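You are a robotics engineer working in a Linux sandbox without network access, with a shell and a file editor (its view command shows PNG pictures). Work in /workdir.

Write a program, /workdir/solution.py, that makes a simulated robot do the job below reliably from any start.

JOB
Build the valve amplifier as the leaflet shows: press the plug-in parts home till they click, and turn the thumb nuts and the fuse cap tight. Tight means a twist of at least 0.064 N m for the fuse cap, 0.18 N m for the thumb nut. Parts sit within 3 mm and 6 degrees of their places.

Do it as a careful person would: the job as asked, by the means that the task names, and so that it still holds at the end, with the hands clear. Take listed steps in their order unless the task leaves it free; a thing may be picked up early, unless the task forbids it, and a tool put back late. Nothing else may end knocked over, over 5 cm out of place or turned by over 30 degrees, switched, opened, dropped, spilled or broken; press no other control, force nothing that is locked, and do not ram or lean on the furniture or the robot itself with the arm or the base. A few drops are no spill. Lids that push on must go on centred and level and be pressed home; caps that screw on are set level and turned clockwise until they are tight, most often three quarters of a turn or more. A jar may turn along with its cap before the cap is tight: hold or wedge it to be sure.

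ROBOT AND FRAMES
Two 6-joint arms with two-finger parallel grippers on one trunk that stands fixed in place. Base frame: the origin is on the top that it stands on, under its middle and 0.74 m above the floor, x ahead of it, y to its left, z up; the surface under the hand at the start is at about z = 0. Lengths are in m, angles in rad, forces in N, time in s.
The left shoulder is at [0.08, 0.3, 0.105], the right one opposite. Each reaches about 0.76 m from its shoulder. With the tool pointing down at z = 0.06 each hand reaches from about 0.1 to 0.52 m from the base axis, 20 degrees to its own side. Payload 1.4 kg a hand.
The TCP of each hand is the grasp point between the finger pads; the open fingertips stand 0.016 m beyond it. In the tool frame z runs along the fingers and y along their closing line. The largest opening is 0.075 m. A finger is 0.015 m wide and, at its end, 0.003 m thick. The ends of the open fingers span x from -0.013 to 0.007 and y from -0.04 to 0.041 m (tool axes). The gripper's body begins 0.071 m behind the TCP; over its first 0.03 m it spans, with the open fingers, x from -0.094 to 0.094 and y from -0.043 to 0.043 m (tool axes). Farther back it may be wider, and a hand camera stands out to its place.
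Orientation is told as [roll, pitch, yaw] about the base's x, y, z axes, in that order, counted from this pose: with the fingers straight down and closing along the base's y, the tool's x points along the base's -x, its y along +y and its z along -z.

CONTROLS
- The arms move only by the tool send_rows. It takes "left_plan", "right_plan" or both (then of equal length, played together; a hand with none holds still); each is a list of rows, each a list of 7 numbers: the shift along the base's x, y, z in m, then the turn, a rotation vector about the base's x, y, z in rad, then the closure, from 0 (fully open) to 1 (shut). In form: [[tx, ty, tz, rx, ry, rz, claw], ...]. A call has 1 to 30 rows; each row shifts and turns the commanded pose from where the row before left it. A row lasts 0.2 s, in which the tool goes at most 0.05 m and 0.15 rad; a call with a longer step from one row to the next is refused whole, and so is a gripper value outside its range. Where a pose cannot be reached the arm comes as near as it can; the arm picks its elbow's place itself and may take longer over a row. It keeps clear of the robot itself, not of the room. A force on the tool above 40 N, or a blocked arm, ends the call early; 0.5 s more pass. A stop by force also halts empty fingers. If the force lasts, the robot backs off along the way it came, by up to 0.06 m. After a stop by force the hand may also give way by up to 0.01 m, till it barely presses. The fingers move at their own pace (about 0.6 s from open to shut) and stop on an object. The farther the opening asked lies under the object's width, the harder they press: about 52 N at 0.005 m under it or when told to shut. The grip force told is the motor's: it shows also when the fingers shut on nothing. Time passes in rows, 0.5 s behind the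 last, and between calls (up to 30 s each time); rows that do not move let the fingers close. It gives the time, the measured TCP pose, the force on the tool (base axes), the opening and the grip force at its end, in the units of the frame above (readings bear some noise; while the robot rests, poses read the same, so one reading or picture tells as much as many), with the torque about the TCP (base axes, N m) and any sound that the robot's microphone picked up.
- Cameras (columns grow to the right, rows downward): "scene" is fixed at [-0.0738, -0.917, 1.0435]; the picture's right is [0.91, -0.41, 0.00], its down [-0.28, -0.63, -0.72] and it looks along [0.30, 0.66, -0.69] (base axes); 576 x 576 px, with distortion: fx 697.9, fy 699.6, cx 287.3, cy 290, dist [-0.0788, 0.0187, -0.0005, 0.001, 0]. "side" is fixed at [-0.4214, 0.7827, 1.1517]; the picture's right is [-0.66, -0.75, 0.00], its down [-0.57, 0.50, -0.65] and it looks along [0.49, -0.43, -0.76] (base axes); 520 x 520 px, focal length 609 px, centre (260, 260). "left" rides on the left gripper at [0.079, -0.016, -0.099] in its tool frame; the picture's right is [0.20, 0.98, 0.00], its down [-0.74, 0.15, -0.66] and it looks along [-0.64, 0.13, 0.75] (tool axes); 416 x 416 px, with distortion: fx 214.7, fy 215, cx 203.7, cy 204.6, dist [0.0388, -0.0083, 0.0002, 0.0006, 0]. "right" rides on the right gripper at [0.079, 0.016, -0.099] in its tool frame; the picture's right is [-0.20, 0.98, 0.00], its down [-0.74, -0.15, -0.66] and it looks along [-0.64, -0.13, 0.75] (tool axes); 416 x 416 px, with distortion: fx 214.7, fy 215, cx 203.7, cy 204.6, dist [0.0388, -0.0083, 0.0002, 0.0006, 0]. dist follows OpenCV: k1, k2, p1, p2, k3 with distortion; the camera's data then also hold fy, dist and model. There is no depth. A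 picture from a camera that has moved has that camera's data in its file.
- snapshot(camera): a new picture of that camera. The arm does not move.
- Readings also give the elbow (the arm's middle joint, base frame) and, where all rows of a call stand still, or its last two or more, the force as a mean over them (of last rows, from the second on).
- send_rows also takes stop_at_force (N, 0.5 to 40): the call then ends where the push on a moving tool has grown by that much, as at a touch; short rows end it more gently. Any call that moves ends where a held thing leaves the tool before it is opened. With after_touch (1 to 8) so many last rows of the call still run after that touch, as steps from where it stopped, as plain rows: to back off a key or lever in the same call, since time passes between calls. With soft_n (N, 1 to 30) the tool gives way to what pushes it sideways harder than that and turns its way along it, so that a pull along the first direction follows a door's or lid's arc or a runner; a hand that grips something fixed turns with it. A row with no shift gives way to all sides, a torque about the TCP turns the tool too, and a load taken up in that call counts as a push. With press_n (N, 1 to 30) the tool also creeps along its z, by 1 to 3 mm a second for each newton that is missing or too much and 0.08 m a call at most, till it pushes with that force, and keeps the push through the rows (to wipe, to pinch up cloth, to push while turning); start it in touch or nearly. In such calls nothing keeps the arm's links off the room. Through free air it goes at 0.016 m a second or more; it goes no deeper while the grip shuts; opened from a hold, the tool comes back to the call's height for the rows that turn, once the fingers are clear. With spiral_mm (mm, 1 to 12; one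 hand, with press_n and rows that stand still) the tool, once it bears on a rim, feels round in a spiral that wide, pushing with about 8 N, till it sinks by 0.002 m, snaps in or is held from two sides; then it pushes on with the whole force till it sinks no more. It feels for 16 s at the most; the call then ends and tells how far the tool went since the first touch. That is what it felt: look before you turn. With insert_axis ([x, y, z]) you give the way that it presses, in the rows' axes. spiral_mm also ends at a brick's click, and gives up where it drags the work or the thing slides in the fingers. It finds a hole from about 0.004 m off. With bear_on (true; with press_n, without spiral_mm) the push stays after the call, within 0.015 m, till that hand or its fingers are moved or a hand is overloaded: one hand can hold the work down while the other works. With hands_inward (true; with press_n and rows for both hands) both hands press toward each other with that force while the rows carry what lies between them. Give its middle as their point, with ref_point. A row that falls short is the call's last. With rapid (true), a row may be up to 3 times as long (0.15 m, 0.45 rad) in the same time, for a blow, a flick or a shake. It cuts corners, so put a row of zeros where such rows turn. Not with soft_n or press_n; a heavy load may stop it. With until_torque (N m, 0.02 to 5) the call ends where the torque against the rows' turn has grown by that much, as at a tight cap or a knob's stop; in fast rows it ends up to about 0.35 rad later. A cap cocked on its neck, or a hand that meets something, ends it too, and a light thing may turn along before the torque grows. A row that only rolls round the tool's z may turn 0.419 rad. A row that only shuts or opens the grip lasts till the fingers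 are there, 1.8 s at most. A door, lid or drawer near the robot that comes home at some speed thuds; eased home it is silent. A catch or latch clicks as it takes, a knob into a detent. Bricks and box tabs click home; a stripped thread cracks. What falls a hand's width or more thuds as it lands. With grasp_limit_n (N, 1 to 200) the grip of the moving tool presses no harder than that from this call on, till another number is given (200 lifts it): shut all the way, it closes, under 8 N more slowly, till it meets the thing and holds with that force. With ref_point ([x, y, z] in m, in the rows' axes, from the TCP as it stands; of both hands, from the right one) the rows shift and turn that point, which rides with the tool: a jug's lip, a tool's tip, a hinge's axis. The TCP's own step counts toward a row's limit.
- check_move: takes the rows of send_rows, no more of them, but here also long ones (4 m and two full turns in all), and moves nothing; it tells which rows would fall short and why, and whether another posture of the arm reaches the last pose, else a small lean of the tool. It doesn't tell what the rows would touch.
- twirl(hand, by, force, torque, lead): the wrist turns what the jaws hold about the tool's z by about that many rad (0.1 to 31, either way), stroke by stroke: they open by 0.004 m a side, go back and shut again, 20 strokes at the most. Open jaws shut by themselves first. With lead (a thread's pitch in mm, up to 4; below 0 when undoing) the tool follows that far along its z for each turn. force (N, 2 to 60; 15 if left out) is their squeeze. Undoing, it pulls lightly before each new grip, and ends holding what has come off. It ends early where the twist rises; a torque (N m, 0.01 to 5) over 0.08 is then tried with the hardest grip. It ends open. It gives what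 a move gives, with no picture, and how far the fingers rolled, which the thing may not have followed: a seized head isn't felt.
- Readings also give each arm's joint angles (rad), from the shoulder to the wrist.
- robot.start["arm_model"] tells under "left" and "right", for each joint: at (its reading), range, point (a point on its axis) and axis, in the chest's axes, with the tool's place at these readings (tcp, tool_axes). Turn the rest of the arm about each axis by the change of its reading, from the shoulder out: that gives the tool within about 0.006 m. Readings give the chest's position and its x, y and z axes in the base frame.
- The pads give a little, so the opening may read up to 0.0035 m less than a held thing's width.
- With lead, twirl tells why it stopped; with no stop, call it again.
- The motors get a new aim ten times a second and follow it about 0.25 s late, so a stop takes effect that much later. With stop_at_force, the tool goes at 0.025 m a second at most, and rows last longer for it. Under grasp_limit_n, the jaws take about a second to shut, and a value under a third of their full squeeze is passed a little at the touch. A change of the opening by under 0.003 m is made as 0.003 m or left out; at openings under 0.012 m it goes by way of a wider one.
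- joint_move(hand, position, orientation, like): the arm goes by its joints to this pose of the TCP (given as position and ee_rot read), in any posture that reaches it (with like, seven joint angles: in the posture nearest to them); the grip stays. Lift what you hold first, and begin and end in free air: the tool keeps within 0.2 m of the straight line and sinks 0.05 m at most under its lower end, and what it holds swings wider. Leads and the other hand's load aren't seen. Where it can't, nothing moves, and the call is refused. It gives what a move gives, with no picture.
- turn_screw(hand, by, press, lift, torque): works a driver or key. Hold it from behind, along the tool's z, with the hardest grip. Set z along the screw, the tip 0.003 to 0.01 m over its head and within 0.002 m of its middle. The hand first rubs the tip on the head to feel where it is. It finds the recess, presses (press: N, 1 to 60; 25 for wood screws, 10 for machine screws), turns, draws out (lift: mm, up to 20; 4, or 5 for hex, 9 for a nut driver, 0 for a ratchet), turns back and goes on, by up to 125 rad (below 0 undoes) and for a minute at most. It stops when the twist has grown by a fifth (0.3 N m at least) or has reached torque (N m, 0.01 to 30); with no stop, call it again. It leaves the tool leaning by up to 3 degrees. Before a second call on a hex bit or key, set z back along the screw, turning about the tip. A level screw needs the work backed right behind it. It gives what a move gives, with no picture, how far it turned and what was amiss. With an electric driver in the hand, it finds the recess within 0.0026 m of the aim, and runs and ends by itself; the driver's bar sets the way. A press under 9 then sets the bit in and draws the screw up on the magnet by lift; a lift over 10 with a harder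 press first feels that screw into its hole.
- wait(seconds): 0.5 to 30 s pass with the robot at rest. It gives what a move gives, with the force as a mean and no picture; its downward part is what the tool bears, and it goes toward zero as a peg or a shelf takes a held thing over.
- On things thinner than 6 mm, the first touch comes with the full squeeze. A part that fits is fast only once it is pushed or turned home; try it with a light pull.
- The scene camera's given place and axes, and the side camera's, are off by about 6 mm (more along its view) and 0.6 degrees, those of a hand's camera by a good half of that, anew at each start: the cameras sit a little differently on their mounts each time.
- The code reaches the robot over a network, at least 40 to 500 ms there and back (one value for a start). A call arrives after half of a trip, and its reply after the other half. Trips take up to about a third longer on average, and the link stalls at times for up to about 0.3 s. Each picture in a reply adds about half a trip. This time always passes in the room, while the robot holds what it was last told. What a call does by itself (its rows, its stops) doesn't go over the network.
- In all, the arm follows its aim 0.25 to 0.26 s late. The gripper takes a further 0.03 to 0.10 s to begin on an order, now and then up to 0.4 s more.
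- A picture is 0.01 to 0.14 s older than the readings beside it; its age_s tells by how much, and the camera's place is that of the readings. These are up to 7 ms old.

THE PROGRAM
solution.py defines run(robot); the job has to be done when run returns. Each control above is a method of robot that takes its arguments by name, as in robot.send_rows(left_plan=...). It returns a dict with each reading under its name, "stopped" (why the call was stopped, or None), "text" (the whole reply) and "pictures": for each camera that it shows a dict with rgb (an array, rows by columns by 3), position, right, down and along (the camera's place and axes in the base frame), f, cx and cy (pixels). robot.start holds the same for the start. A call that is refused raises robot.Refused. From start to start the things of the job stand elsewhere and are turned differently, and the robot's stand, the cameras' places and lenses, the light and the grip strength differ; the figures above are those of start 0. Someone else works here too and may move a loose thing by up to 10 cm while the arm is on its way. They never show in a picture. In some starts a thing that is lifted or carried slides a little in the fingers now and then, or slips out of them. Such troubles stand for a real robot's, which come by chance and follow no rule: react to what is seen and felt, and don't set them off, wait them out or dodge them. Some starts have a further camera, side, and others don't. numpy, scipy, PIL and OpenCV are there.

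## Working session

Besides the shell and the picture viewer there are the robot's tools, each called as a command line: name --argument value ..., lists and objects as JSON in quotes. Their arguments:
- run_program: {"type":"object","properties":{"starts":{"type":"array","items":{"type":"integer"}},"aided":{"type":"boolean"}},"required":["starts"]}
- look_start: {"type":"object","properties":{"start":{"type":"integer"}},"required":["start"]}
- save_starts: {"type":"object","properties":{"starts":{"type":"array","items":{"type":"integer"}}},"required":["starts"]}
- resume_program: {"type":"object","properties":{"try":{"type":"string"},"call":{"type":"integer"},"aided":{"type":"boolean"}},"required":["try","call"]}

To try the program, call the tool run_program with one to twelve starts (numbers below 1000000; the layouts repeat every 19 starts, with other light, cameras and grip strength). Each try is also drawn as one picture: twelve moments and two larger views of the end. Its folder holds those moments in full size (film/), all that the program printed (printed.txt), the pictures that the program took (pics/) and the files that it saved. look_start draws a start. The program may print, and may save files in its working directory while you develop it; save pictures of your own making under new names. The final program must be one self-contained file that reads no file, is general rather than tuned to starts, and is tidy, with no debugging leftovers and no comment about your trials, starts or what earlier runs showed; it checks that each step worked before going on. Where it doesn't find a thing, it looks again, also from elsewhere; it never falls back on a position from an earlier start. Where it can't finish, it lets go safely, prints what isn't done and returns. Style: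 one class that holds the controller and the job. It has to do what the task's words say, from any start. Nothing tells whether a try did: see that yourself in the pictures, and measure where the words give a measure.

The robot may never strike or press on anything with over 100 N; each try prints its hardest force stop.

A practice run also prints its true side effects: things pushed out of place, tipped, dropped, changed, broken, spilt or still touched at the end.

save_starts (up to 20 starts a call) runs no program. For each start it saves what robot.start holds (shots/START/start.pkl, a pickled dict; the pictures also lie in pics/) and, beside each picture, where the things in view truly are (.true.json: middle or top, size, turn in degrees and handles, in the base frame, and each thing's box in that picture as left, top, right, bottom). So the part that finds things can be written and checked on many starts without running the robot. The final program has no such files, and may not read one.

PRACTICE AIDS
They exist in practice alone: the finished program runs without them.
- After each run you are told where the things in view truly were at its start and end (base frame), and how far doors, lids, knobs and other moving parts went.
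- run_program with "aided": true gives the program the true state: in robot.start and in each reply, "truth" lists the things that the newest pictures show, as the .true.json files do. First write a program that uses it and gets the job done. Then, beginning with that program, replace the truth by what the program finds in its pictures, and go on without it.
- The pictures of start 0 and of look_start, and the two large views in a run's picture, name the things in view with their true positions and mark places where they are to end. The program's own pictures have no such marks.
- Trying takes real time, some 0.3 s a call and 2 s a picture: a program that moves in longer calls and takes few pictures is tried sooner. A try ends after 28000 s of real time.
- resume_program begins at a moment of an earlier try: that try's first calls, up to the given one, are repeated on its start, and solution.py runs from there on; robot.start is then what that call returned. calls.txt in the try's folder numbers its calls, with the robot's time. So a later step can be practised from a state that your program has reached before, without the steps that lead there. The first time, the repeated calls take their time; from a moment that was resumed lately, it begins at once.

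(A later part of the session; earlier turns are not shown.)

```bash
cd /workdir; cat src/30_vision.py
```

```text
# ---------------------------------------------------------------- seeing


def lens_of(picture):
    f = np.array([picture["f"], picture.get("fy", picture["f"])], float)
    return Record(f=f, c=np.array([picture["cx"], picture["cy"]], float),
                  dist=np.array(picture.get("dist", [0] * 5), float))


def given_pose(picture):
    u, _, v = np.linalg.svd(np.array([picture["right"], picture["down"], picture["along"]], float).T)
    return pose(u @ v, picture["position"])


def project(lens, points):
    """Pixels of points in the camera's frame."""
    n = np.clip(points[..., :2] / np.maximum(points[..., 2:], 1e-3), -1.5, 1.5)
    x, y, r2 = n[..., 0], n[..., 1], (n * n).sum(-1)
    k1, k2, p1, p2, k3 = lens.dist
    g = 1 + r2 * (k1 + r2 * (k2 + r2 * k3))
    return np.stack([x * g + 2 * p1 * x * y + p2 * (r2 + 2 * x * x),
                     y * g + p1 * (r2 + 2 * y * y) + 2 * p2 * x * y], -1) * lens.f + lens.c


def rays(lens, pixels):
    """Directions in the camera's frame, with z = 1."""
    K = np.array([[lens.f[0], 0, lens.c[0]], [0, lens.f[1], lens.c[1]], [0, 0, 1]])
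    flat = cv2.undistortPoints(np.asarray(pixels, float).reshape(-1, 1, 2), K, lens.dist).reshape(-1, 2)
    return np.c_[flat, np.ones(len(flat))]


def sample(image, pixels):
    pixels = pixels.astype(np.float32)
    return cv2.remap(image, pixels[..., 0], pixels[..., 1], cv2.INTER_LINEAR, borderMode=cv2.BORDER_CONSTANT)


def free_of(lens, size, centres, radii):
    """Mask of the pixels that none of these balls, given in the camera's frame, hides."""
    steps = np.arange(size // 4) * 4 + 1.5
    directions = unit(rays(lens, np.stack(np.meshgrid(steps, steps), -1))).astype(np.float32)
    distance = np.linalg.norm(centres, axis=1)
    ahead = (distance > 1.6 * radii) & (centres[:, 2] > 0)
    limit = np.sqrt(1 - (radii[ahead] / distance[ahead]) ** 2).astype(np.float32)
    hidden = (directions @ unit(centres[ahead]).T.astype(np.float32) > limit).any(1)
    mask = cv2.resize((~hidden).reshape(len(steps), -1).astype(np.float32), (size, size)) > .7
    return cv2.erode(mask.astype(np.uint8), np.ones((5, 5)), borderValue=0)


def seen_at(view, points):
    """Pixels of points, and whether they lie in the open part of the picture."""
    local = apply(inverse(view.T), points)
    pixels = project(view.lens, local)
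    index = np.clip(pixels + .5, 0, len(view.mask) - 1).astype(int)
    return pixels, (local[..., 2] > .02) & (view.mask[index[..., 1], index[..., 0]] > 0)


def cast_shape(form, origin, d):
    """Where rays first meet a shape, and its colour there; all in the shape's frame."""
    d = np.where(abs(d) < 1e-9, 1e-9, d)
    x, y, inner, outer, z0, z1 = form.tubes.T
    ox, oy, dz = origin[0] - x, origin[1] - y, d[:, 2:]
    a = d[:, :1] ** 2 + d[:, 1:2] ** 2
    nearest = -(ox * d[:, :1] + oy * d[:, 1:2]) / a
    miss = ox * ox + oy * oy - a * nearest ** 2
    end = (np.where(dz < 0, z1, z0) - origin[2]) / dz
    r2 = miss + a * (end - nearest) ** 2
    ends, walls = np.where((r2 < outer ** 2) & (r2 >= inner ** 2), end, np.inf), np.inf
    for r, way in ((outer, -1), (inner, 1)):
        t = nearest + way * np.sqrt(np.maximum(r * r - miss, 0) / a)
        z = origin[2] + t * dz
        walls = np.minimum(walls, np.where((miss < r * r) & (z > z0) & (z < z1), t, np.inf))
    t = (form.boxes - origin) / d[:, None, None]
    enter = t.min(2)
    first = np.where(enter.max(2) < t.max(2).min(2), enter.max(2), np.inf)
    if form.pierced:
        first[(r2 < inner ** 2).any(1)] = np.inf
    flat = enter.argmax(2) == 2
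    hits = np.hstack([ends, np.where(flat, first, np.inf), walls, np.where(flat, np.inf, first)])
    hits[hits <= 0] = np.inf
    return hits.min(1), np.vstack([form.colours[:, 0], form.colours[:, 1]])[hits.argmin(1)]


def cast(things, origin, d):
    """Depth and colour that rays meet among these things on the mat."""
    depth = np.where(d[:, 2] < 0, -origin[2] / np.minimum(d[:, 2], -1e-9), 9.)
    colour = np.tile(np.array(COLOURS["mat"][0], float), (len(d), 1))
    for item in things:
        to = centre(item) - origin
        near = np.nonzero(to @ to - np.maximum(unit(d) @ to, 0) ** 2 < item.shape.half @ item.shape.half)[0]
        if len(near):
            t, tint = cast_shape(item.shape, apply(inverse(item.T), origin), d[near] @ item.T[:3, :3])
            closer = t < depth[near]
            depth[near[closer]], colour[near[closer]] = t[closer], tint[closer]
    return depth, colour


def edges_of(form, eye):
    """Points on a shape's rims, corners and outlines as seen from eye, and their directions."""
    points, directions = [], []

    def line(a, b):
        count = max(int(np.linalg.norm(b - a) / form.spacing), 1)
        points.append(a + np.outer((np.arange(count) + .5) / count, b - a))
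        directions.append(np.tile(unit(b - a), (count, 1)))

    for x, y, inner, outer, z0, z1 in form.tubes:
        for r in (inner, outer) if inner else (outer,):
            a = np.linspace(0, 2 * np.pi, max(int(2 * np.pi * r / form.spacing), 8), endpoint=False)
            for z in (z0, z1):
                points.append(np.c_[x + r * np.cos(a), y + r * np.sin(a), z + 0 * a])
                directions.append(np.c_[-np.sin(a), np.cos(a), 0 * a])
        away = max(math.hypot(eye[0] - x, eye[1] - y), outer)
        for s in BOTH:
            a = math.atan2(eye[1] - y, eye[0] - x) + s * math.acos(outer / away)
            line(*[np.array([x + outer * math.cos(a), y + outer * math.sin(a), z]) for z in (z0, z1)])
    for box in form.boxes:
        for axis, corner in itertools.product(range(3), itertools.product((0, 1), repeat=3)):
            if corner[axis] == 0 and (corner[2] or box[1, 2] - box[0, 2] > MM):
                a = box[corner, (0, 1, 2)]
                line(a, a + (box[1] - box[0]) * np.eye(3)[axis])
    return np.vstack(points), np.vstack(directions)


def expected_edges(view, item, others):
    """The edges of a thing that should show in a view, with the step in colour across each."""
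    eye = view.T[:3, 3]
    points, directions = edges_of(item.shape, apply(inverse(item.T), eye))
    pixels, shown = seen_at(view, apply(item.T, points))
    points, directions, pixels = points[shown], directions[shown], pixels[shown]
    if not len(points):
        return None
    to_camera = inverse(view.T) @ item.T
    run = unit(project(view.lens, apply(to_camera, points + directions * 1e-4)) - pixels)
    across = np.c_[-run[:, 1], run[:, 0]]
    d = rays(view.lens, [pixels - across, pixels, pixels + across]) @ view.T[:3, :3].T
    depth, colour = cast([item] + others, eye, d)
    step = colour.reshape(3, -1, 3)[2] - colour.reshape(3, -1, 3)[0]
    keep = (depth.reshape(3, -1)[1] > apply(to_camera, points)[:, 2] - 1.5 * MM) & (np.linalg.norm(step, axis=1) > 25)
    return Record(points=points[keep], pixels=pixels[keep], across=across[keep], step=step[keep]) if keep.any() else None


def find_edges(view, edges, reach):
    """For each expected edge, the best match within reach pixels across it, and its weight."""
    s = np.arange(-reach - 1, reach + 1.01, .5)
    profile = sample(view.image, edges.pixels[:, None] + s[:, None] * edges.across[:, None])
    change, s = profile[:, 2:] - profile[:, :-2], s[1:-1]
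    g = np.einsum("nsk,nk->ns", change, unit(edges.step))
    g -= .5 * np.sqrt(np.maximum((change ** 2).sum(2) - g * g, 0))
    peak = (g[:, 1:-1] >= g[:, 2:]) & (g[:, 1:-1] > g[:, :-2])
    enough = .35 * np.linalg.norm(edges.step, axis=1)[:, None]
    score = np.where(peak, np.minimum(g[:, 1:-1], enough) * np.exp(-.5 * (s[1:-1] / reach) ** 2), 0)
    best, row = score.argmax(1) + 1, np.arange(len(g))
    before, at, after = g[row, best - 1], g[row, best], g[row, best + 1]
    offset = s[best] + .25 * (before - after) / np.minimum(before - 2 * at + after, -1e-6)
    found = score.max(1) > 2.5
    return edges.pixels + np.where(found, offset, 0)[:, None] * edges.across, np.clip(at / 12, 0, 1) * found


def fit_edges(item, views, others, pivot, spread, reaches=(6, 4, 2, 2)):
    """Lays a thing's edges on those in the views. It may turn and shift by about spread in the frame pivot.

    Gives the thing's pose, that motion, what the edges tell about it, their number and the share that fits.
    """
    seat, motion = inverse(pivot) @ item.T, np.eye(4)
    prior = 1 / np.square(np.maximum(spread, 1e-7))
    told, share, count = np.zeros((6, 6)), 0, 0
    for reach in reaches:
        moved = Record(shape=item.shape, T=pivot @ motion @ seat)
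        matches = [(view, edges, *find_edges(view, edges, reach)) for view in views
                   for edges in [expected_edges(view, moved, others)] if edges]
        for _ in range(3 if matches else 0):
            slopes, errors, weights = [], [], []
            for view, edges, pixels, weight in matches:
                to_camera = inverse(view.T) @ pivot
                points = apply(motion @ seat, edges.points)
                local = apply(to_camera, points)
                g = edges.across * view.lens.f / local[:, 2:]
                g = np.c_[g, -(g * local[:, :2]).sum(1) / local[:, 2]] @ to_camera[:3, :3]
                slopes.append(np.c_[np.cross(points, g), g])
                errors.append(((pixels - project(view.lens, local)) * edges.across).sum(1))
                weights.append(weight)
            J, e, w = np.vstack(slopes), np.concatenate(errors), np.concatenate(weights)
            share, count = ((w > 0) & (abs(e) < .8)).mean(), len(e)
            w = w / (1 + (4 * e / reach) ** 2)
            told = J.T @ (J * w[:, None])
            motion = from_twist(np.linalg.solve(told + np.diag(prior), J.T @ (w * e) - prior * to_twist(motion))) @ motion
    return Record(T=pivot @ motion @ seat, motion=motion, told=told, share=share, count=count)


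def search_edges(view, item, others, pivot, covariance, random):
    """A pose at which a thing's edges roughly meet the picture, among turns and shifts in the frame pivot."""
    T = item.T
    for blur in (5, 3.5, 2.5, 1.5):
        edges = expected_edges(view, Record(shape=item.shape, T=T), others)
        if not edges:
            break
        some = random.permutation(len(edges.points))[:300]
        points, across, step = apply(inverse(pivot) @ T, edges.points[some]), edges.across[some], edges.step[some]
        tries = random.multivariate_normal(np.zeros(6), covariance, 1200)
        moved = points @ Rotation.from_rotvec(tries[:, :3]).as_matrix().transpose(0, 2, 1) + tries[:, None, 3:]
        pixels = project(view.lens, apply(inverse(view.T) @ pivot, moved))
        smooth = cv2.GaussianBlur(view.image, (0, 0), blur)
        change = sample(smooth, pixels + blur * across) - sample(smooth, pixels - blur * across)
        strength = np.clip((change * step).sum(-1) / (step * step).sum(-1), -.4, .4) * sample(view.mask, pixels)
        best = tries[np.argsort(-strength.mean(1))[:30]]
        T = pivot @ from_twist(best[:8].mean(0)) @ inverse(pivot) @ T
        covariance = np.cov(best.T)
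    return T


def plane_grid(low, high, cell, z):
    """Points of a level grid; rows run along y and columns along x."""
    x, y = np.meshgrid(np.arange(low[0], high[0], cell), np.arange(low[1], high[1], cell))
    return np.stack([x, y, z + 0 * x], -1)


def chassis_guesses(view):
    """Likely poses of the chassis in a view from afar, by its pale plate, red rim and black transformer."""
    def features(rgb):
        level = np.log(rgb + 12.)
        return np.stack([level.mean(-1), 2 * (level[..., 0] - level[..., 1]), level[..., 1] - level[..., 2]], -1)

    cell, half = 5 * MM, 44
    grid = plane_grid((-.1, -.65), (.75, .65), cell, PLATE * MM)
    pixels, shown = seen_at(view, grid)
    top = features(sample(view.image, pixels)).astype(np.float32)
    top = np.where(shown[..., None], np.clip(top - np.median(top[shown], 0), -1, 1), 0).astype(np.float32)
    patch = plane_grid((-half * cell,) * 2, ((half + .5) * cell,) * 2, cell, 0).reshape(-1, 3)
    eye = view.T[:3, 3] - (.32, 0, 0)
    found = []
    for yaw in np.arange(0, 360, 5) * DEG:
        _, colour = cast([thing("chassis", turn(Z, yaw))], eye, patch + PLATE * MM * Z - eye)
        model = (features(colour) - features(np.array(COLOURS["mat"][0]))).reshape(2 * half + 1, -1, 3)
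        model = np.clip(model, -1, 1).astype(np.float32)
        score = cv2.matchTemplate(top, model - model.mean((0, 1)), cv2.TM_CCORR_NORMED)
        row, column = np.unravel_index(score.argmax(), score.shape)
        found.append((score.max(), *grid[row + half, column + half, :2], yaw))
    return [planar(*item[1:]) for item in sorted(found, reverse=True)[:4]]
```

```bash
cd /workdir; cat src/35_find.py
```

```text
# ---------------------------------------------------------------- telling things by their colours


def tints(rgb):
    """Brightness, redness against green, and greenness against blue, all on a log scale."""
    level = np.log(np.asarray(rgb, np.float32) + 12)
    return np.stack([level.mean(-1), level[..., 0] - level[..., 1], level[..., 1] - level[..., 2]], -1)


MAT = tints(COLOURS["mat"][0])


def mat_tint(image, mask, before):
    """The mat's tint in this picture, or the one from before where too little of it shows."""
    values = tints(image[::4, ::4][mask[::4, ::4] > 0])
    values = values[(abs(values - MAT) < [.7, .2, .18]).all(1) & (values[:, 1:].sum(1) < -.05)]
    return np.median(values, 0) if len(values) > 300 else before


def tints_at(view, pixels):
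    """Tints in a view, as they differ from the mat's; the glare on brass counts as brass."""
    rgb = sample(view.image, pixels)
    glare = (rgb[..., 1] > 200) & ((rgb[..., 2] < .8 * rgb[..., 1]) | (rgb[..., 0] > 235))
    return np.where(glare[..., None], tints(COLOURS["gold"][0]) - MAT, tints(rgb) - view.mat)


def warmth(tint):
    return tint[..., 1] + tint[..., 2]


def unlike_mat(tint):
    return abs(warmth(tint) - .04) > .18


def misfit(tint, colour):
    """How unlikely a surface of this colour is to show this tint."""
    usual = tints(colour) - MAT
    spread = np.float32([.35, .06, .07]) + np.float32([0, .15, .12]) * abs(usual)
    return np.log1p((((tint - usual) / spread) ** 2).sum(-1) / 3) + np.log(spread).sum(-1) / 3


def unexpected(tint, colour):
    return misfit(tint, colour) > -.9


def clarity(eyes, depth, spots):
    """How well things on these spots can be made out from these places, at these depths in the picture."""
    to = eyes - spots
    steep = to[..., 2] / np.linalg.norm(to, axis=-1)
    return np.minimum((.24 / np.maximum(depth, .1)) ** 2, 1) * np.minimum((steep / .75) ** 4, 1)


def clarity_in(view, spots):
    return seen_at(view, spots)[1] * clarity(view.T[:3, 3], apply(inverse(view.T), spots)[..., 2], spots)


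def without(view, things, colour="mat"):
    """The view with these things masked out, but for their tops of this colour."""
    size = len(view.mask)
    steps = np.arange(size // 4) * 4 + 1.5
    d = rays(view.lens, np.stack(np.meshgrid(steps, steps), -1)) @ view.T[:3, :3].T
    bare = (cast(things, view.T[:3, 3], d)[1] == COLOURS[colour][0]).all(1).reshape(len(steps), -1)
    bare = cv2.resize(cv2.erode(bare.astype(np.uint8), np.ones((3, 3))), (size, size), interpolation=cv2.INTER_NEAREST)
    return Record(**{**vars(view), "mask": view.mask * bare})


def votes(views, grid, test, among=None):
    """By how much the views agree (1) or deny (-1) that the tint at each point passes a test; 0 where none sees it.

    Among things, the test is also told the colour that they would show there.
    """
    yes, total = 0, .02
    for view in views:
        weight, eye = clarity_in(view, grid), view.T[:3, 3]
        expected = [cast(among, eye, grid.reshape(-1, 3) - eye)[1].reshape(grid.shape)] if among else []
        verdict = test(tints_at(view, seen_at(view, grid)[0]), *expected)
        yes, total = yes + weight * (2 * verdict - 1), total + weight
    return (yes / total).astype(np.float32)


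def paleness(views, grid):
    """How far the views agree (0 to 2) that each point of a fine grid is paler than what lies round it."""
    yes, total = 0, .02
    for view in views:
        weight = clarity_in(view, grid)
        level, shown = 60 * np.log1p(sample(view.image, seen_at(view, grid)[0]).min(-1) / 12), np.float32(weight > 0)
        level = np.where(shown, level, cv2.blur(level * shown, (31, 31)) / (cv2.blur(shown, (31, 31)) + 1e-3))
        contrast = level - cv2.medianBlur(level.astype(np.uint8), 15)
        yes, total = yes + weight * np.clip(contrast / 4 - .7, 0, 2), total + weight
    return (yes / total).astype(np.float32)


def best_rectangle(values, grid, size, yaws):
    """Where a rectangle covers the highest values with the lowest round it: how well it does, and its pose."""
    cell = grid[0, 1, 0] - grid[0, 0, 0]
    half = int((np.hypot(*size) / 2 + .02) / cell)
    values = cv2.copyMakeBorder(values, *[half] * 4, cv2.BORDER_CONSTANT)
    patch = plane_grid((-half * cell,) * 2, ((half + .5) * cell,) * 2, cell, 0)
    found = []
    for yaw in yaws:
        beyond = (abs(apply(turn(Z, -yaw), patch)[..., :2]) - np.array(size) / 2).max(-1)
        model = (beyond < 0) / (beyond < 0).sum() - (abs(beyond - .008) < .008) / (abs(beyond - .008) < .008).sum()
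        score = cv2.matchTemplate(values, model.astype(np.float32), cv2.TM_CCORR) / 2
        found.append((score.max(), *grid.reshape(-1, 3)[score.argmax(), :2], yaw))
    return max(found)[0], planar(*max(found)[1:])


def match_colours(item, views, others, reach=0., swing=0., fine=90):
    """Slides a thing by up to reach, and turns it by up to swing, to where the views show its colours best.

    Gives that pose, the area (mm2) by which it explains them better than the other things do alone,
    how much of that area falls on each mm2, and how much of it is in sight.
    """
    middle, radius = centre(item), np.linalg.norm(item.shape.half)
    steps = np.linspace(-reach, reach, 5) if reach else [0]
    motions = np.array([planar(x, y, yaw) for x in steps for y in steps for yaw in (np.linspace(-swing, swing, 3) if swing else [0])])
    motions = pose(None, middle) @ motions @ pose(None, -middle)
    gains, area, seen, total = np.zeros(len(motions)), 1e-9, 0., 1e-9
    for view in views:
        eye = view.T[:3, 3]
        step = np.sqrt(np.prod(np.sort(item.shape.half)[1:]) / fine)
        plane = plane_grid((-1.1 * radius,) * 2, (1.1 * radius,) * 2, step, 0).reshape(-1, 3)
        d = apply(along(middle - eye, middle), plane) - eye
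        depth, colour = cast([item], eye, d)
        d, depth, colour = (values[(colour != COLOURS["mat"][0]).any(1)] for values in (d, depth, colour))
        behind, background = cast(others, eye, d)
        pixels, shown = seen_at(view, (eye + d * depth[:, None]) @ motions[:, :3, :3].transpose(0, 2, 1) + motions[:, None, :3, 3])
        shown &= depth < behind + .01
        if shown.any():
            tint = tints_at(view, pixels)
            weight = clarity(eye, apply(inverse(view.T), middle)[2], middle) + .02
            gains += weight * (step / MM) ** 2 * (shown * (misfit(tint, background) - misfit(tint, colour))).sum(1)
            area += weight * (step / MM) ** 2 * shown.sum(1)
            seen, total = max(seen, shown.mean(1).max()), total + weight
    best = gains.argmax()
    return Record(T=motions[best] @ item.T, gain=gains[best] / total, density=(gains / area)[best], seen=seen)


def blobs(odd, grid, least):
    """The patches inside the grid that are marked as odd, the largest first: each with its own piece of the grid."""
    count, labels = cv2.connectedComponents(cv2.morphologyEx(odd.astype(np.uint8), cv2.MORPH_OPEN, np.ones((3, 3))))
    found = []
    for label in range(1, count):
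        x, y, width, height = cv2.boundingRect((labels == label).astype(np.uint8))
        piece = np.s_[max(y - 5, 0):y + height + 5, max(x - 5, 0):x + width + 5]
        area = (labels == label).sum() * (grid[0, 1, 0] - grid[0, 0, 0]) ** 2
        if area > least and 0 < x < odd.shape[1] - width and 0 < y < odd.shape[0] - height:
            found.append(Record(grid=grid[piece], cells=labels[piece] == label, area=area))
    return sorted(found, key=lambda blob: -blob.area)


def resting_poses(kind, blob):
    """A round part on a blob, where there is room for it: standing, on its head, and lying either way."""
    radius, _, middle = SHAPES[kind].half
    values, poses = blob.cells.astype(np.float32), []
    score, T = best_rectangle(values, blob.grid, (1.7 * radius,) * 2, [0])
    if score > .17:
        poses += [T, T @ shift(z=2 * middle) @ turn(X, np.pi)]
    score, T = best_rectangle(values, blob.grid, (2 * middle, 2 * radius), np.arange(0, 180, 10) * DEG)
    if score > .17:
        poses += [along(way * T[:3, 0], T[:3, 3] + radius * Z, Z) @ shift(z=-middle) for way in BOTH]
    return poses


def best_views(views, at, count=3):
    return sorted(views, key=lambda view: -clarity_in(view, at + .02 * np.array([X, Y, -X, -Y])).sum())[:count]


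def refine(item, views, others, reaches=(.004, .0012)):
    """Moves a thing to where its colours match best, and gives the match."""
    for reach in reaches:
        match = match_colours(item, views, others, reach, 20 * reach * lies(item))
        item.T = match.T
    return match


def best_fit(kind, poses, views, others, spread):
    """The best of the edge fits that begin at these poses of a thing."""
    return max((fit_edges(thing(kind, T), best_views(views, T[:3, 3], 6), others, T, spread, (10, 6, 4, 2, 2)) for T in poses),
               key=lambda fit: fit.share)


def edge_share(item, views, others):
    """The share of a part's edges that the views show at its pose, or nearly so."""
    spread = [0, 0, .15 * lies(item), .003, .003, .0005]
    fits = [fit_edges(item, [view], others, pose(None, centre(item)), spread, (5, 3, 2)) for view in views]
    return np.average([fit.share for fit in fits], weights=[fit.count + 1e-6 for fit in fits])


def rest_by_edges(item, views, others, margin):
    """Tells by its edges whether a short part stands or lies: gives the share that shows, and the part as it rests.

    Another pose has to beat the noted one by a margin.
    """
    options = [(edge_share(item, views, others) + margin, item)]
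    if options[0][0] < .75:
        spot = shift(*centre(item)[:2], item.floor)
        upright = thing(item.kind, spot, item.floor)
        for option in [upright, turned_round(upright)] + [thing(item.kind, T, item.floor) for T in spot @ turns(12) @ lying(item.kind)]:
            refine(option, views, others)
            options.append((edge_share(option, views, others) + .03 * (option is upright), option))
    return max(options, key=lambda entry: entry[0])


def identify(blob, kinds, views, others, floor):
    """The part, in its pose, that best explains what the views show at a blob, with its rivals of other kinds; or None."""
    views, solids, rough, fine = best_views(views, blob.grid[blob.cells].mean(0)), solids_of(others), [], []
    contrast = .6 if floor else 1       # parts stand out best on the mat
    for kind in kinds:
        for T in resting_poses(kind, blob):
            item = thing(kind, shift(z=floor) @ T)
            odds = 1 if (lies(item) if item.shape.half[2] > .022 else T[2, 2] > .5) else .8
            match = match_colours(item, views, others, .007, .15 * lies(item), 25)
            rough.append((match.gain * odds, odds, thing(kind, match.T, floor)))
    for _, odds, item in sorted(rough, key=lambda entry: -entry[0])[:5]:
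        match, balls = refine(item, views, others), balls_of(item)
        if match.density > .75 * contrast and match.seen > .6 and match.gain > 400 * contrast:
            overlaps = gap_to_solids(apply(item.T, balls[:, :3]), balls[:, 3], solids).min() < -.005
            item.gain = match.gain * odds * (1 - .2 * overlaps)
            fine.append(item)
    if not fine:
        return None
    item, *rivals = sorted(fine, key=lambda item: -item.gain)
    if item.kind in SHORT:
        share, resting = rest_by_edges(item, views, others, .05)
        item.T, item.gain = resting.T, item.gain * min(1.8 * share, 1)
    item.rivals = rivals
    return item


def turned_round(item):
    """A round part with its ends exchanged."""
    return thing(item.kind, item.T @ shift(z=2 * item.shape.middle[2]) @ turn(X, np.pi), item.floor)


def relief(view, T, radius):
    """How uneven the face at T is round its hole, up to a radius: a nut's boss or a countersink tell its foot."""
    def brightness(points):
        return tints(sample(view.image, seen_at(view, apply(T, points))[0]))[..., 0]

    grid, inner = plane_grid((-9 * MM,) * 2, (9 * MM,) * 2, MM / 4, 0), np.s_[16:-16, 16:-16]
    hole = grid[inner].reshape(-1, 3)[cv2.GaussianBlur(brightness(grid), (0, 0), 8)[inner].argmin()]
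    r, a = np.arange(4.6 * MM, radius, MM / 2), np.arange(72) * 5 * DEG
    spokes = brightness(hole + r[:, None, None] * np.stack([np.cos(a), np.sin(a), 0 * a], -1)).reshape(len(r), 8, -1).mean(2)
    return math.sqrt(np.polyfit(r / MM, spokes, 1, full=True)[1].mean() / len(r))


def on_its_head(item, view, others):
    """Whether a close view shows the foot of a short part uppermost."""
    upright = item if item.T[2, 2] > 0 else turned_round(item)
    if item.kind in ("nut", "transformer"):
        limit = .026 if item.stood_up or upright is not item else .036
        return relief(view, ends_of(upright)[1], min(item.shape.half[0] - 3 * MM, 12 * MM)) > limit
    standing, headlong = (match_colours(either, [view], others).gain for either in (upright, turned_round(upright)))
    return headlong > .97 * standing


def true_rest(item, view, others):
    """The pose in which a close view shows a short part to rest: as noted, on its other end, or fallen over."""
    resting = rest_by_edges(item, [view], others, .15)[1]
    if lies(resting):
        return resting.T
    standing = resting if lies(item) else item
    return (standing if on_its_head(standing, view, others) == (standing.T[2, 2] < 0) else turned_round(standing)).T


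def top_look(kind, view, T):
    """How much the end of a valve or can, from which T's z points out, looks like its top: no pins, or a lid."""
    if kind == "can":
        a, r = np.meshgrid(np.arange(24) * np.pi / 12, np.array([1, 2.5, 4, 7.5, 9, 10]) * MM)
        face = tints_at(view, seen_at(view, apply(T, np.stack([r * np.cos(a), r * np.sin(a), 0 * a], -1)))[0])
        hole, lid = np.median(face.reshape(2, -1, 3), 1)
        return lid[0] - (hole[0] + warmth(lid)) / 2
    T = along(T[:3, 2], T[:3, 3], view.T[:3, 3] - T[:3, 3])
    strip = plane_grid((-8 * MM, -12 * MM), (8 * MM, 0), MM / 2, 0)[..., [2, 0, 1]]
    level = tints(sample(view.image, seen_at(view, apply(T, strip))[0]))[..., 0]
    lengthwise, crosswise = (abs(v[4:] - 2 * v[2:-2] + v[:-4]).mean() + 1e-4 for v in (level, level.T))
    return math.log(lengthwise / crosswise)


def ends_of(item):
    """The foot and the top of a round part, as poses whose z points out of it."""
    return item.T @ turn(X, np.pi), item.T @ shift(z=2 * item.shape.middle[2])


def right_way_round(item, views, others):
    """How strongly views of its foot and of its top say that a lying part points as noted; negative for the other way."""
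    if item.kind in ("can", "input valve", "output valve"):
        foot, top = (top_look(item.kind, view, T) for view, T in zip(views, ends_of(item)))
        return top - foot
    gains = [refine(either, views, others).gain for either in (item, turned_round(item))]
    return 3 * (gains[0] - gains[1]) / max(*gains, 500)


def table_middle(view):
    """The y of the table's middle, by the mat's colour in a view from afar."""
    grid = plane_grid((TABLE[0, 0], -1.05), (TABLE[1, 0], 1.05), .01, 0)
    pixels, shown = seen_at(view, grid)
    rows = (shown * (.8 - unlike_mat(tints_at(view, pixels)))).sum(1)
    return grid[np.convolve(rows, np.ones(round(200 * TABLE[1, 1])), "valid").argmax(), 0, 1] + TABLE[1, 1]
```

```bash
cd /workdir; cat src/55_find.py src/80_job.py; cat dev/x14.py
```

```text
    # ------------------------------------------------------------ finding the parts

    def loose(self, kind=None):
        """The parts, of one kind or of all, that are neither fitted nor held."""
        return [item for item in self.things if item.kind in PARTS and kind in (None, item.kind) and not item.fitted
                and all(item is not arm.load for arm in self.arms.values())]

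    def forget(self, items):
        self.things = [item for item in self.things if all(item is not gone for gone in items)]

    def mat_grid(self, cell, z, border=0., middle=None, radius=None):
        """A grid over the mat less a border, or over what lies round a point of it."""
        low, high = TABLE + self.room.T[:2, 3] + [[border], [-border]]
        if middle is not None:
            middle = np.clip(middle[:2], low, high)
            low, high = np.maximum(low, middle - radius), np.minimum(high, middle + radius)
        return plane_grid(low, high, cell, z)

    def views_of(self, spots, wanted=1., earlier=(), ground="mat"):
        """Takes one view after another, till all these spots are seen as clearly as wanted against their ground."""
        big = [item for item in self.things if item.kind in ("chassis", "stand")]
        spots = spots.reshape(-1, 3)
        spots = spots[gap_to_solids(spots, 0, solids_of(big)) > .01]
        lack = np.full(len(spots), wanted)
        for view in earlier:
            lack = np.maximum(lack - clarity_in(without(view, big, ground), spots), 0)
        owner, views = np.where(spots[:, 1] > 0, *HANDS), list(earlier)
        for hand in HANDS:
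            postures, cameras = self.lookouts(hand, .165, 4000)
            local, shown = self.in_sight(hand, cameras, spots)
            hopes = (shown * clarity(cameras[:, None, :3, 3], local[..., 2], spots)).astype(np.float32)
            for _ in range(25):
                gains = np.minimum(hopes, lack) @ (lack * ((owner == hand) | (hand == HANDS[1])))
                some = np.argsort(-gains / (1 + 2 * np.linalg.norm((postures - self.posture(hand)) * LEVERS, axis=1)))[:100]
                some = some[self.is_clear(hand, postures[some], .03)]
                if not len(some) or gains[some[0]] < 1.2 * wanted:
                    break
                views.append(self.look_from(hand, postures[some[0]], .025))
                lack = np.maximum(lack - clarity_in(without(views[-1], big, ground), spots), 0)
                hopes[:, hopes[some[0]] > 0] *= .85
                hopes[some[0]] = 0
        return views

    def missing(self):
        return [kind for kind in PARTS if self.surplus(kind) < 0]

    def survey(self):
        """Looks the whole mat over and notes anew everything that lies about; more closely where a part is missing."""
        views = []
        for wanted in (1., 2.):
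            views = self.views_of(self.mat_grid(.03, .01, .06), wanted, views)
            self.forget(self.loose())
            self.find_furniture(views)
            self.take_stock(views, self.mat_grid(.002, .01, .03))
            self.check_stock()
            if not self.missing():
                return views
        for support in [item for item in self.things if item.kind in TOPS][::-1]:
            for height in (.01, .02):
                if set(self.missing()) & set(ROUND):
                    views = self.views_on(support, views)
                    self.take_stock(views, self.grid_on(support, .002, height), support)
        return views

    def look_round(self, at, radius):
        """Notes anew the round parts that lie near a point."""
        views = self.views_of(self.mat_grid(radius / 4, .01, .06, at, radius), 2.)
        self.forget([item for item in self.loose() if item.kind in ROUND and abs(centre(item) - at)[:2].max() < radius])
        self.take_stock(views, self.mat_grid(.002, .01, .03, at, radius + .06))

    def grid_on(self, support, cell, height):
        """A grid at a height over the top of the rack or the chassis."""
        return self.mat_grid(cell, TOPS[support.kind][0] + height, 0, support.T[:3, 3], np.linalg.norm(support.shape.half[:2]))

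    def views_on(self, support, earlier):
        """Adds views till the top of the rack or the chassis is seen well."""
        (floor, ground), half = TOPS[support.kind], support.shape.half[:2]
        return self.views_of(apply(support.T, plane_grid(.01 - half, half, .025, floor + .012)), 3., earlier, ground)

    def search(self, item):
        """Looks for a part round where it was, and then everywhere."""
        if item.kind in ROUND:
            self.look_round(centre(item), .13)
            self.check_stock()
        if item.kind == "fuse":
            if not self.find_fuse(self.views_of(self.mat_grid(.03, .01, .06, centre(item), .13), 2.)):
                views = self.survey()
                if not self.find_fuse(views):
                    self.find_fuse(self.views_on(self.chassis, views), self.chassis)
        elif item.kind == "guard" or self.surplus(item.kind) < 0:
            self.survey()

    def surplus(self, kind):
        """How many more loose parts of a kind are noted than are still to be fitted."""
        return sum(item.kind == kind for item in self.things) - len(PARTS[kind].places)

    def check_stock(self):
        """Looks again at the parts of each kind of which there seem to be too many, and sorts out mistaken ones."""
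        for item in sorted(self.loose(), key=lambda item: item.gain):
            if self.surplus(item.kind) > 0 and any(item is other for other in self.things):
                self.look_round(centre(item), .05)
        swaps = [(rival.gain / item.gain, item, rival) for item in self.loose() for rival in item.rivals]
        for likeness, item, rival in sorted(swaps, key=lambda swap: -swap[0]):
            if likeness > .6 and self.surplus(item.kind) > 0 > self.surplus(rival.kind):
                vars(item).update(vars(rival))
        for item in sorted(self.loose(), key=lambda item: item.gain):
            if self.surplus(item.kind) > 0:
                self.forget([item])

    def find_furniture(self, views):
        """Notes the leaflet, the rack with the fuse in it, and the guard, which comes on a cradle."""
        self.forget([item for item in self.things if item.kind in ("leaflet", "rack")])
        grid = self.mat_grid(.005, 0, .04)[:, 96:]
        odd = votes([without(view, self.about(None)) for view in views], grid, unlike_mat)
        _, T = best_rectangle(odd, grid, (.2, .42), np.arange(-20, 21, 2) * DEG)
        self.things.append(thing("leaflet", T @ shift(-.1) @ LEAFLET_LEAN))
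        known, grid = [item for item in self.about(None) if item.kind != "cradle"], self.mat_grid(.004, .016, .04)
        warm = votes([without(view, known) for view in views], grid, lambda tint: warmth(tint) > .9)
        score, T = best_rectangle(warm, grid, (.19, .12), np.arange(0, 180, 3) * DEG)
        if score > .5:
            rack = thing("rack", best_fit("rack", [T, T @ turn(Z, np.pi)], views, known, [0, 0, .05, .005, .005, 0]).T)
            self.things.append(rack)
            if self.surplus("fuse") < 0:
                self.things.append(thing("fuse", rack.T @ FUSE_IN_RACK))
        score, T = best_rectangle(warm, grid, (.316, .046), np.arange(0, 180, 2) * DEG)
        if score > .5 and self.surplus("guard") < 0:
            level = best_fit("guard", T @ shifts(Z, (0, CRADLE)), views, known, [0, 0, .05, .005, .005, .001])
            askew = best_fit("guard", shift(z=.01) @ T @ shifts(X, (-.015, 0, .015)), views, known, [.1, .08, .05, .005, .005, .008])
            self.note("guard", "level %.2f askew" % level.share, askew)
            self.things.append(thing("guard", askew.T if askew.share > level.share + .08 else level.T))
        self.find_cradle(views, warm, grid)

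    def find_cradle(self, views, warm, grid):
        """Notes the guard's cradle: where it was, under the guard, or where wood shows that nothing else explains."""
        before = [item for item in self.things if item.kind == "cradle"]
        self.forget(before)
        poses = [item.T for item in before] + [along(Z, item.T[:3, 3] * [1, 1, 0], item.T[:3, 0])
                                               for item in self.loose("guard") if item.T[2, 3] > CRADLE / 2]
        bare = gap_to_solids(grid, 0, solids_of(self.about(None))) > .01
        score, T = best_rectangle(warm * bare, grid, (.146, .032), np.arange(0, 180, 4) * DEG)
        if score > .55:
            poses.append(T)
        if poses:
            fit = best_fit("cradle", poses, views, self.about(None), [0, 0, .03, .003, .003, 0])
            self.note("cradle", "%d %.2f" % (len(poses), score), fit)
            self.things.append(thing("cradle", fit.T))

    def find_fuse(self, views, support=None):
        """Notes the fuse as lying on the mat and its rack, or on the chassis, if the views show its pale body there."""
        racks = [item for item in self.things if item.kind == "rack"]
        others = [item for item in self.about(None) if item.kind != "fuse"]
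        if support:
            grid = self.grid_on(support, .0015, 3 * MM)
            bare = [without(view, others, "plate") for view in views]
        else:
            grid = self.mat_grid(.0015, 3 * MM, .03)
            grid[..., 2] += RACK * MM * (gap_to_solids(grid, 0, solids_of(racks)) < .003)
            bare = [without(view, [item for item in others if item.kind != "rack"]) for view in views]
        score, T = best_rectangle(paleness(bare, grid), grid, (.02, .005), np.arange(0, 180, 6) * DEG)
        self.note("fuse", "score", (round(score, 2), (T[:2, 3] * 1e3).round()))
        if score < .6:
            return False
        floor = PLATE * MM if support else RACK * MM * (gap_to_solids(T[None, :3, 3], 0, solids_of(racks))[0] < .003)
        fuse = thing("fuse", shift(z=floor) @ T @ lying("fuse"), floor)
        fuse.T = fit_edges(fuse, best_views(views, centre(fuse), 6), others, pose(T[:3, :3], centre(fuse)),
                           [0, 0, .1, .001, .002, 0], (5, 3, 2, 2)).T
        self.forget(self.loose("fuse"))
        self.things.append(fuse)
        return True

    def take_stock(self, views, grid, support=None):
        """Notes the round parts not known yet that the views show on this grid, over the mat or over a support."""
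        if support:
            floor, least, kinds = TOPS[support.kind][0], 1.2e-4, [kind for kind in ROUND if kind in self.missing()]
            over = gap_to_solids(grid, grid[..., 2] - floor, solids_of([support])) < .004
            odd = votes(views, grid, unexpected, self.about(None)) * over
        else:
            floor, least, kinds = 0., 2e-4, ROUND
            odd = votes([without(view, self.about(None)) for view in views], grid, unlike_mat)
        waiting = blobs(odd > .4, grid, least)
        while waiting:
            blob = waiting.pop(0)
            at = blob.grid[blob.cells].mean(0)
            others = [item for item in self.about(None) if np.linalg.norm(centre(item) - at) < np.linalg.norm(item.shape.half) + .15]
            if gap_to_solids(blob.grid[blob.cells], 0, solids_of(others)).max() > .008:
                item = identify(blob, kinds, views, others, floor)
                self.note("blob", blob, item)
                if item:
                    self.things.append(item)
                    waiting += blobs(blob.cells & (gap_to_solids(blob.grid, 0, solids_of([item])) > .004), blob.grid, least)

    def close_view(self, T):
        """The hand and posture for a view of the point T from near by, and as far as can be along its z; or None."""
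        point, options = T[:3, 3], [(0, None)]
        for hand in HANDS:
            postures, cameras = self.lookouts(hand, .07, 40000, .6)
            local, shown = self.in_sight(hand, cameras, point + .025 * np.array([X, Y, -X, -Y]))
            to = unit(cameras[:, :3, 3] - point)
            worth = shown.all(1) * (np.minimum(to @ T[:3, 2], .7) + .2) * (to[:, 2] > .5) / np.maximum(local[..., 2].mean(1), .13)
            some = np.argsort(-worth)[:min((worth > 0).sum(), 800)]
            for k in some[self.is_clear(hand, postures[some], .02)][:60]:
                eye = cameras[k, :3, 3]
                if cast(self.about(None), eye, (point - eye)[None])[0][0] > .88:
                    options.append((worth[k] + 2 - np.linalg.norm((postures[k] - self.posture(hand)) * LEVERS), (hand, postures[k])))
        return max(options, key=lambda option: option[0])[1]

    def inspect(self, item):
        """Looks at the ends of a lying part till it is clear which is its foot; tells whether they can be seen."""
        evidence, others = .2 * (item.kind != "can"), self.about(item)
        for _ in range(3):
            lookouts = [self.close_view(T) for T in ends_of(item)]
            if not all(lookouts):
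                return False
            views = [self.look_from(*lookout) for lookout in lookouts]
            if refine(item, views, others, (.006, .002)).density < .4:
                raise RuntimeError(f"the {item.kind} is not where it was")
            if not PARTS[item.kind].glass:
                item.T = fit_edges(item, views, others, pose(None, centre(item)), [0, 0, .1, .004, .004, .001], (5, 3, 2)).T
            evidence += right_way_round(item, views, others)
            self.note("ends", item.kind, evidence)
            if abs(evidence) > .5:
                break
        if evidence < 0:
            item.T = turned_round(item).T
            refine(item, views, others)
        item.known_end = True
        return True
    # ------------------------------------------------------------ the job

    def do_step(self, kind, number):
        """Fits one part; where an earlier attempt has got it into its place, only makes it fast."""
        place = self.chassis.T @ shift(*PARTS[kind].places[number])
        item = self.fitted.get((kind, number))
        if item is None:
            hand = self.fetch(kind, place)
            item = self.arms[hand].load
            self.insert(hand, place)
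            self.fitted[kind, number] = item
        if PARTS[kind].fix == "screw":
            self.tighten(item, place)
        elif PARTS[kind].fix == "press" and not self.clicked:
            self.push_home(item, place)

    def free_hands(self):
        """Brings both arms back from whatever they were at: empty fingers draw back, and a held part is set down."""
        self.reply = self.read(self.robot.wait(seconds=1))
        for hand, arm in self.arms.items():
            if not self.holds(hand):
                arm.load = None
                if arm.claw == 1:
                    self.set_fingers(hand, min(arm.width + .014, OPEN))
                back = self.reach(hand, self.tool(hand) @ shifts(-Z, (.015, .03)))
                if not self.is_clear(hand, [self.posture(hand)], .02) and joint_margin(back).min() > 0:
                    self.drive(hand, back, pace=.5)
        for hand, arm in self.arms.items():
            if arm.load:
                self.set_down(hand)

    def recover(self):
        """Frees the hands, and looks for the part that they were at."""
        self.free_hands()
        if self.in_work is not None and not self.in_work.fitted:
            self.search(self.in_work)
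        self.in_work = None

    def persist(self, action, *arguments, attempts=10):
        """Tries something again and again, with a recovery after each failure."""
        for attempt in range(attempts):
            try:
                if attempt:
                    self.recover()
                return action(*arguments)
            except Exception as trouble:
                self.note("TROUBLE", "", trouble)
                print(f"Trouble: {trouble}.")
        raise RuntimeError("too many failures")

    def run(self):
        steps = list(STEPS)
        try:
            for action in (self.find_chassis, self.calibrate, self.survey):
                self.persist(action)
            while steps:
                self.persist(self.do_step, *steps[0])
                steps.pop(0)
        except RuntimeError:
            print("Not done:", ", ".join(f"{kind} {number + 1}" for kind, number in steps))
        for action, arguments in ((self.free_hands, ()), (self.park, ("left",)), (self.park, ("right",))):
            try:
                action(*arguments)
            except Exception as trouble:
                print(f"Trouble: {trouble}.")


def run(robot):
    Builder(robot).run()

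_step=Builder.do_step
def do_step(b,kind,k):
    log('=====',kind,k,'t',b.robot.last.get('t') or b.reply['t']); b.tag=kind
    if not os.path.exists('state_%s%d.pkl'%(kind.replace(' ',''),k)): b.checkpoint('%s%d'%(kind.replace(' ',''),k))
    _step(b,kind,k)
    if hasattr(b,'F'): tr(b,min(HANDS,key=lambda h:np.linalg.norm(b.tool(h)[:3,3]-centre(b.fitted[kind,k]))),b.fitted[kind,k])
_survey=Builder.survey
def survey(b):
    first=not hasattr(b,'surveyed'); b.surveyed=1; b.tag='survey'
    if first: setF(b,b.robot)
    V=_survey(b); log('SURVEY',{k:b.surplus(k) for k in PARTS if b.surplus(k)})
    if first: b.checkpoint('survey')
    return V
Dev.do_step=do_step; Dev.survey=survey
def job(b): b.run(); print('fitted',len(b.fitted))
def run(robot): guarded(Dev(robot), job)
```

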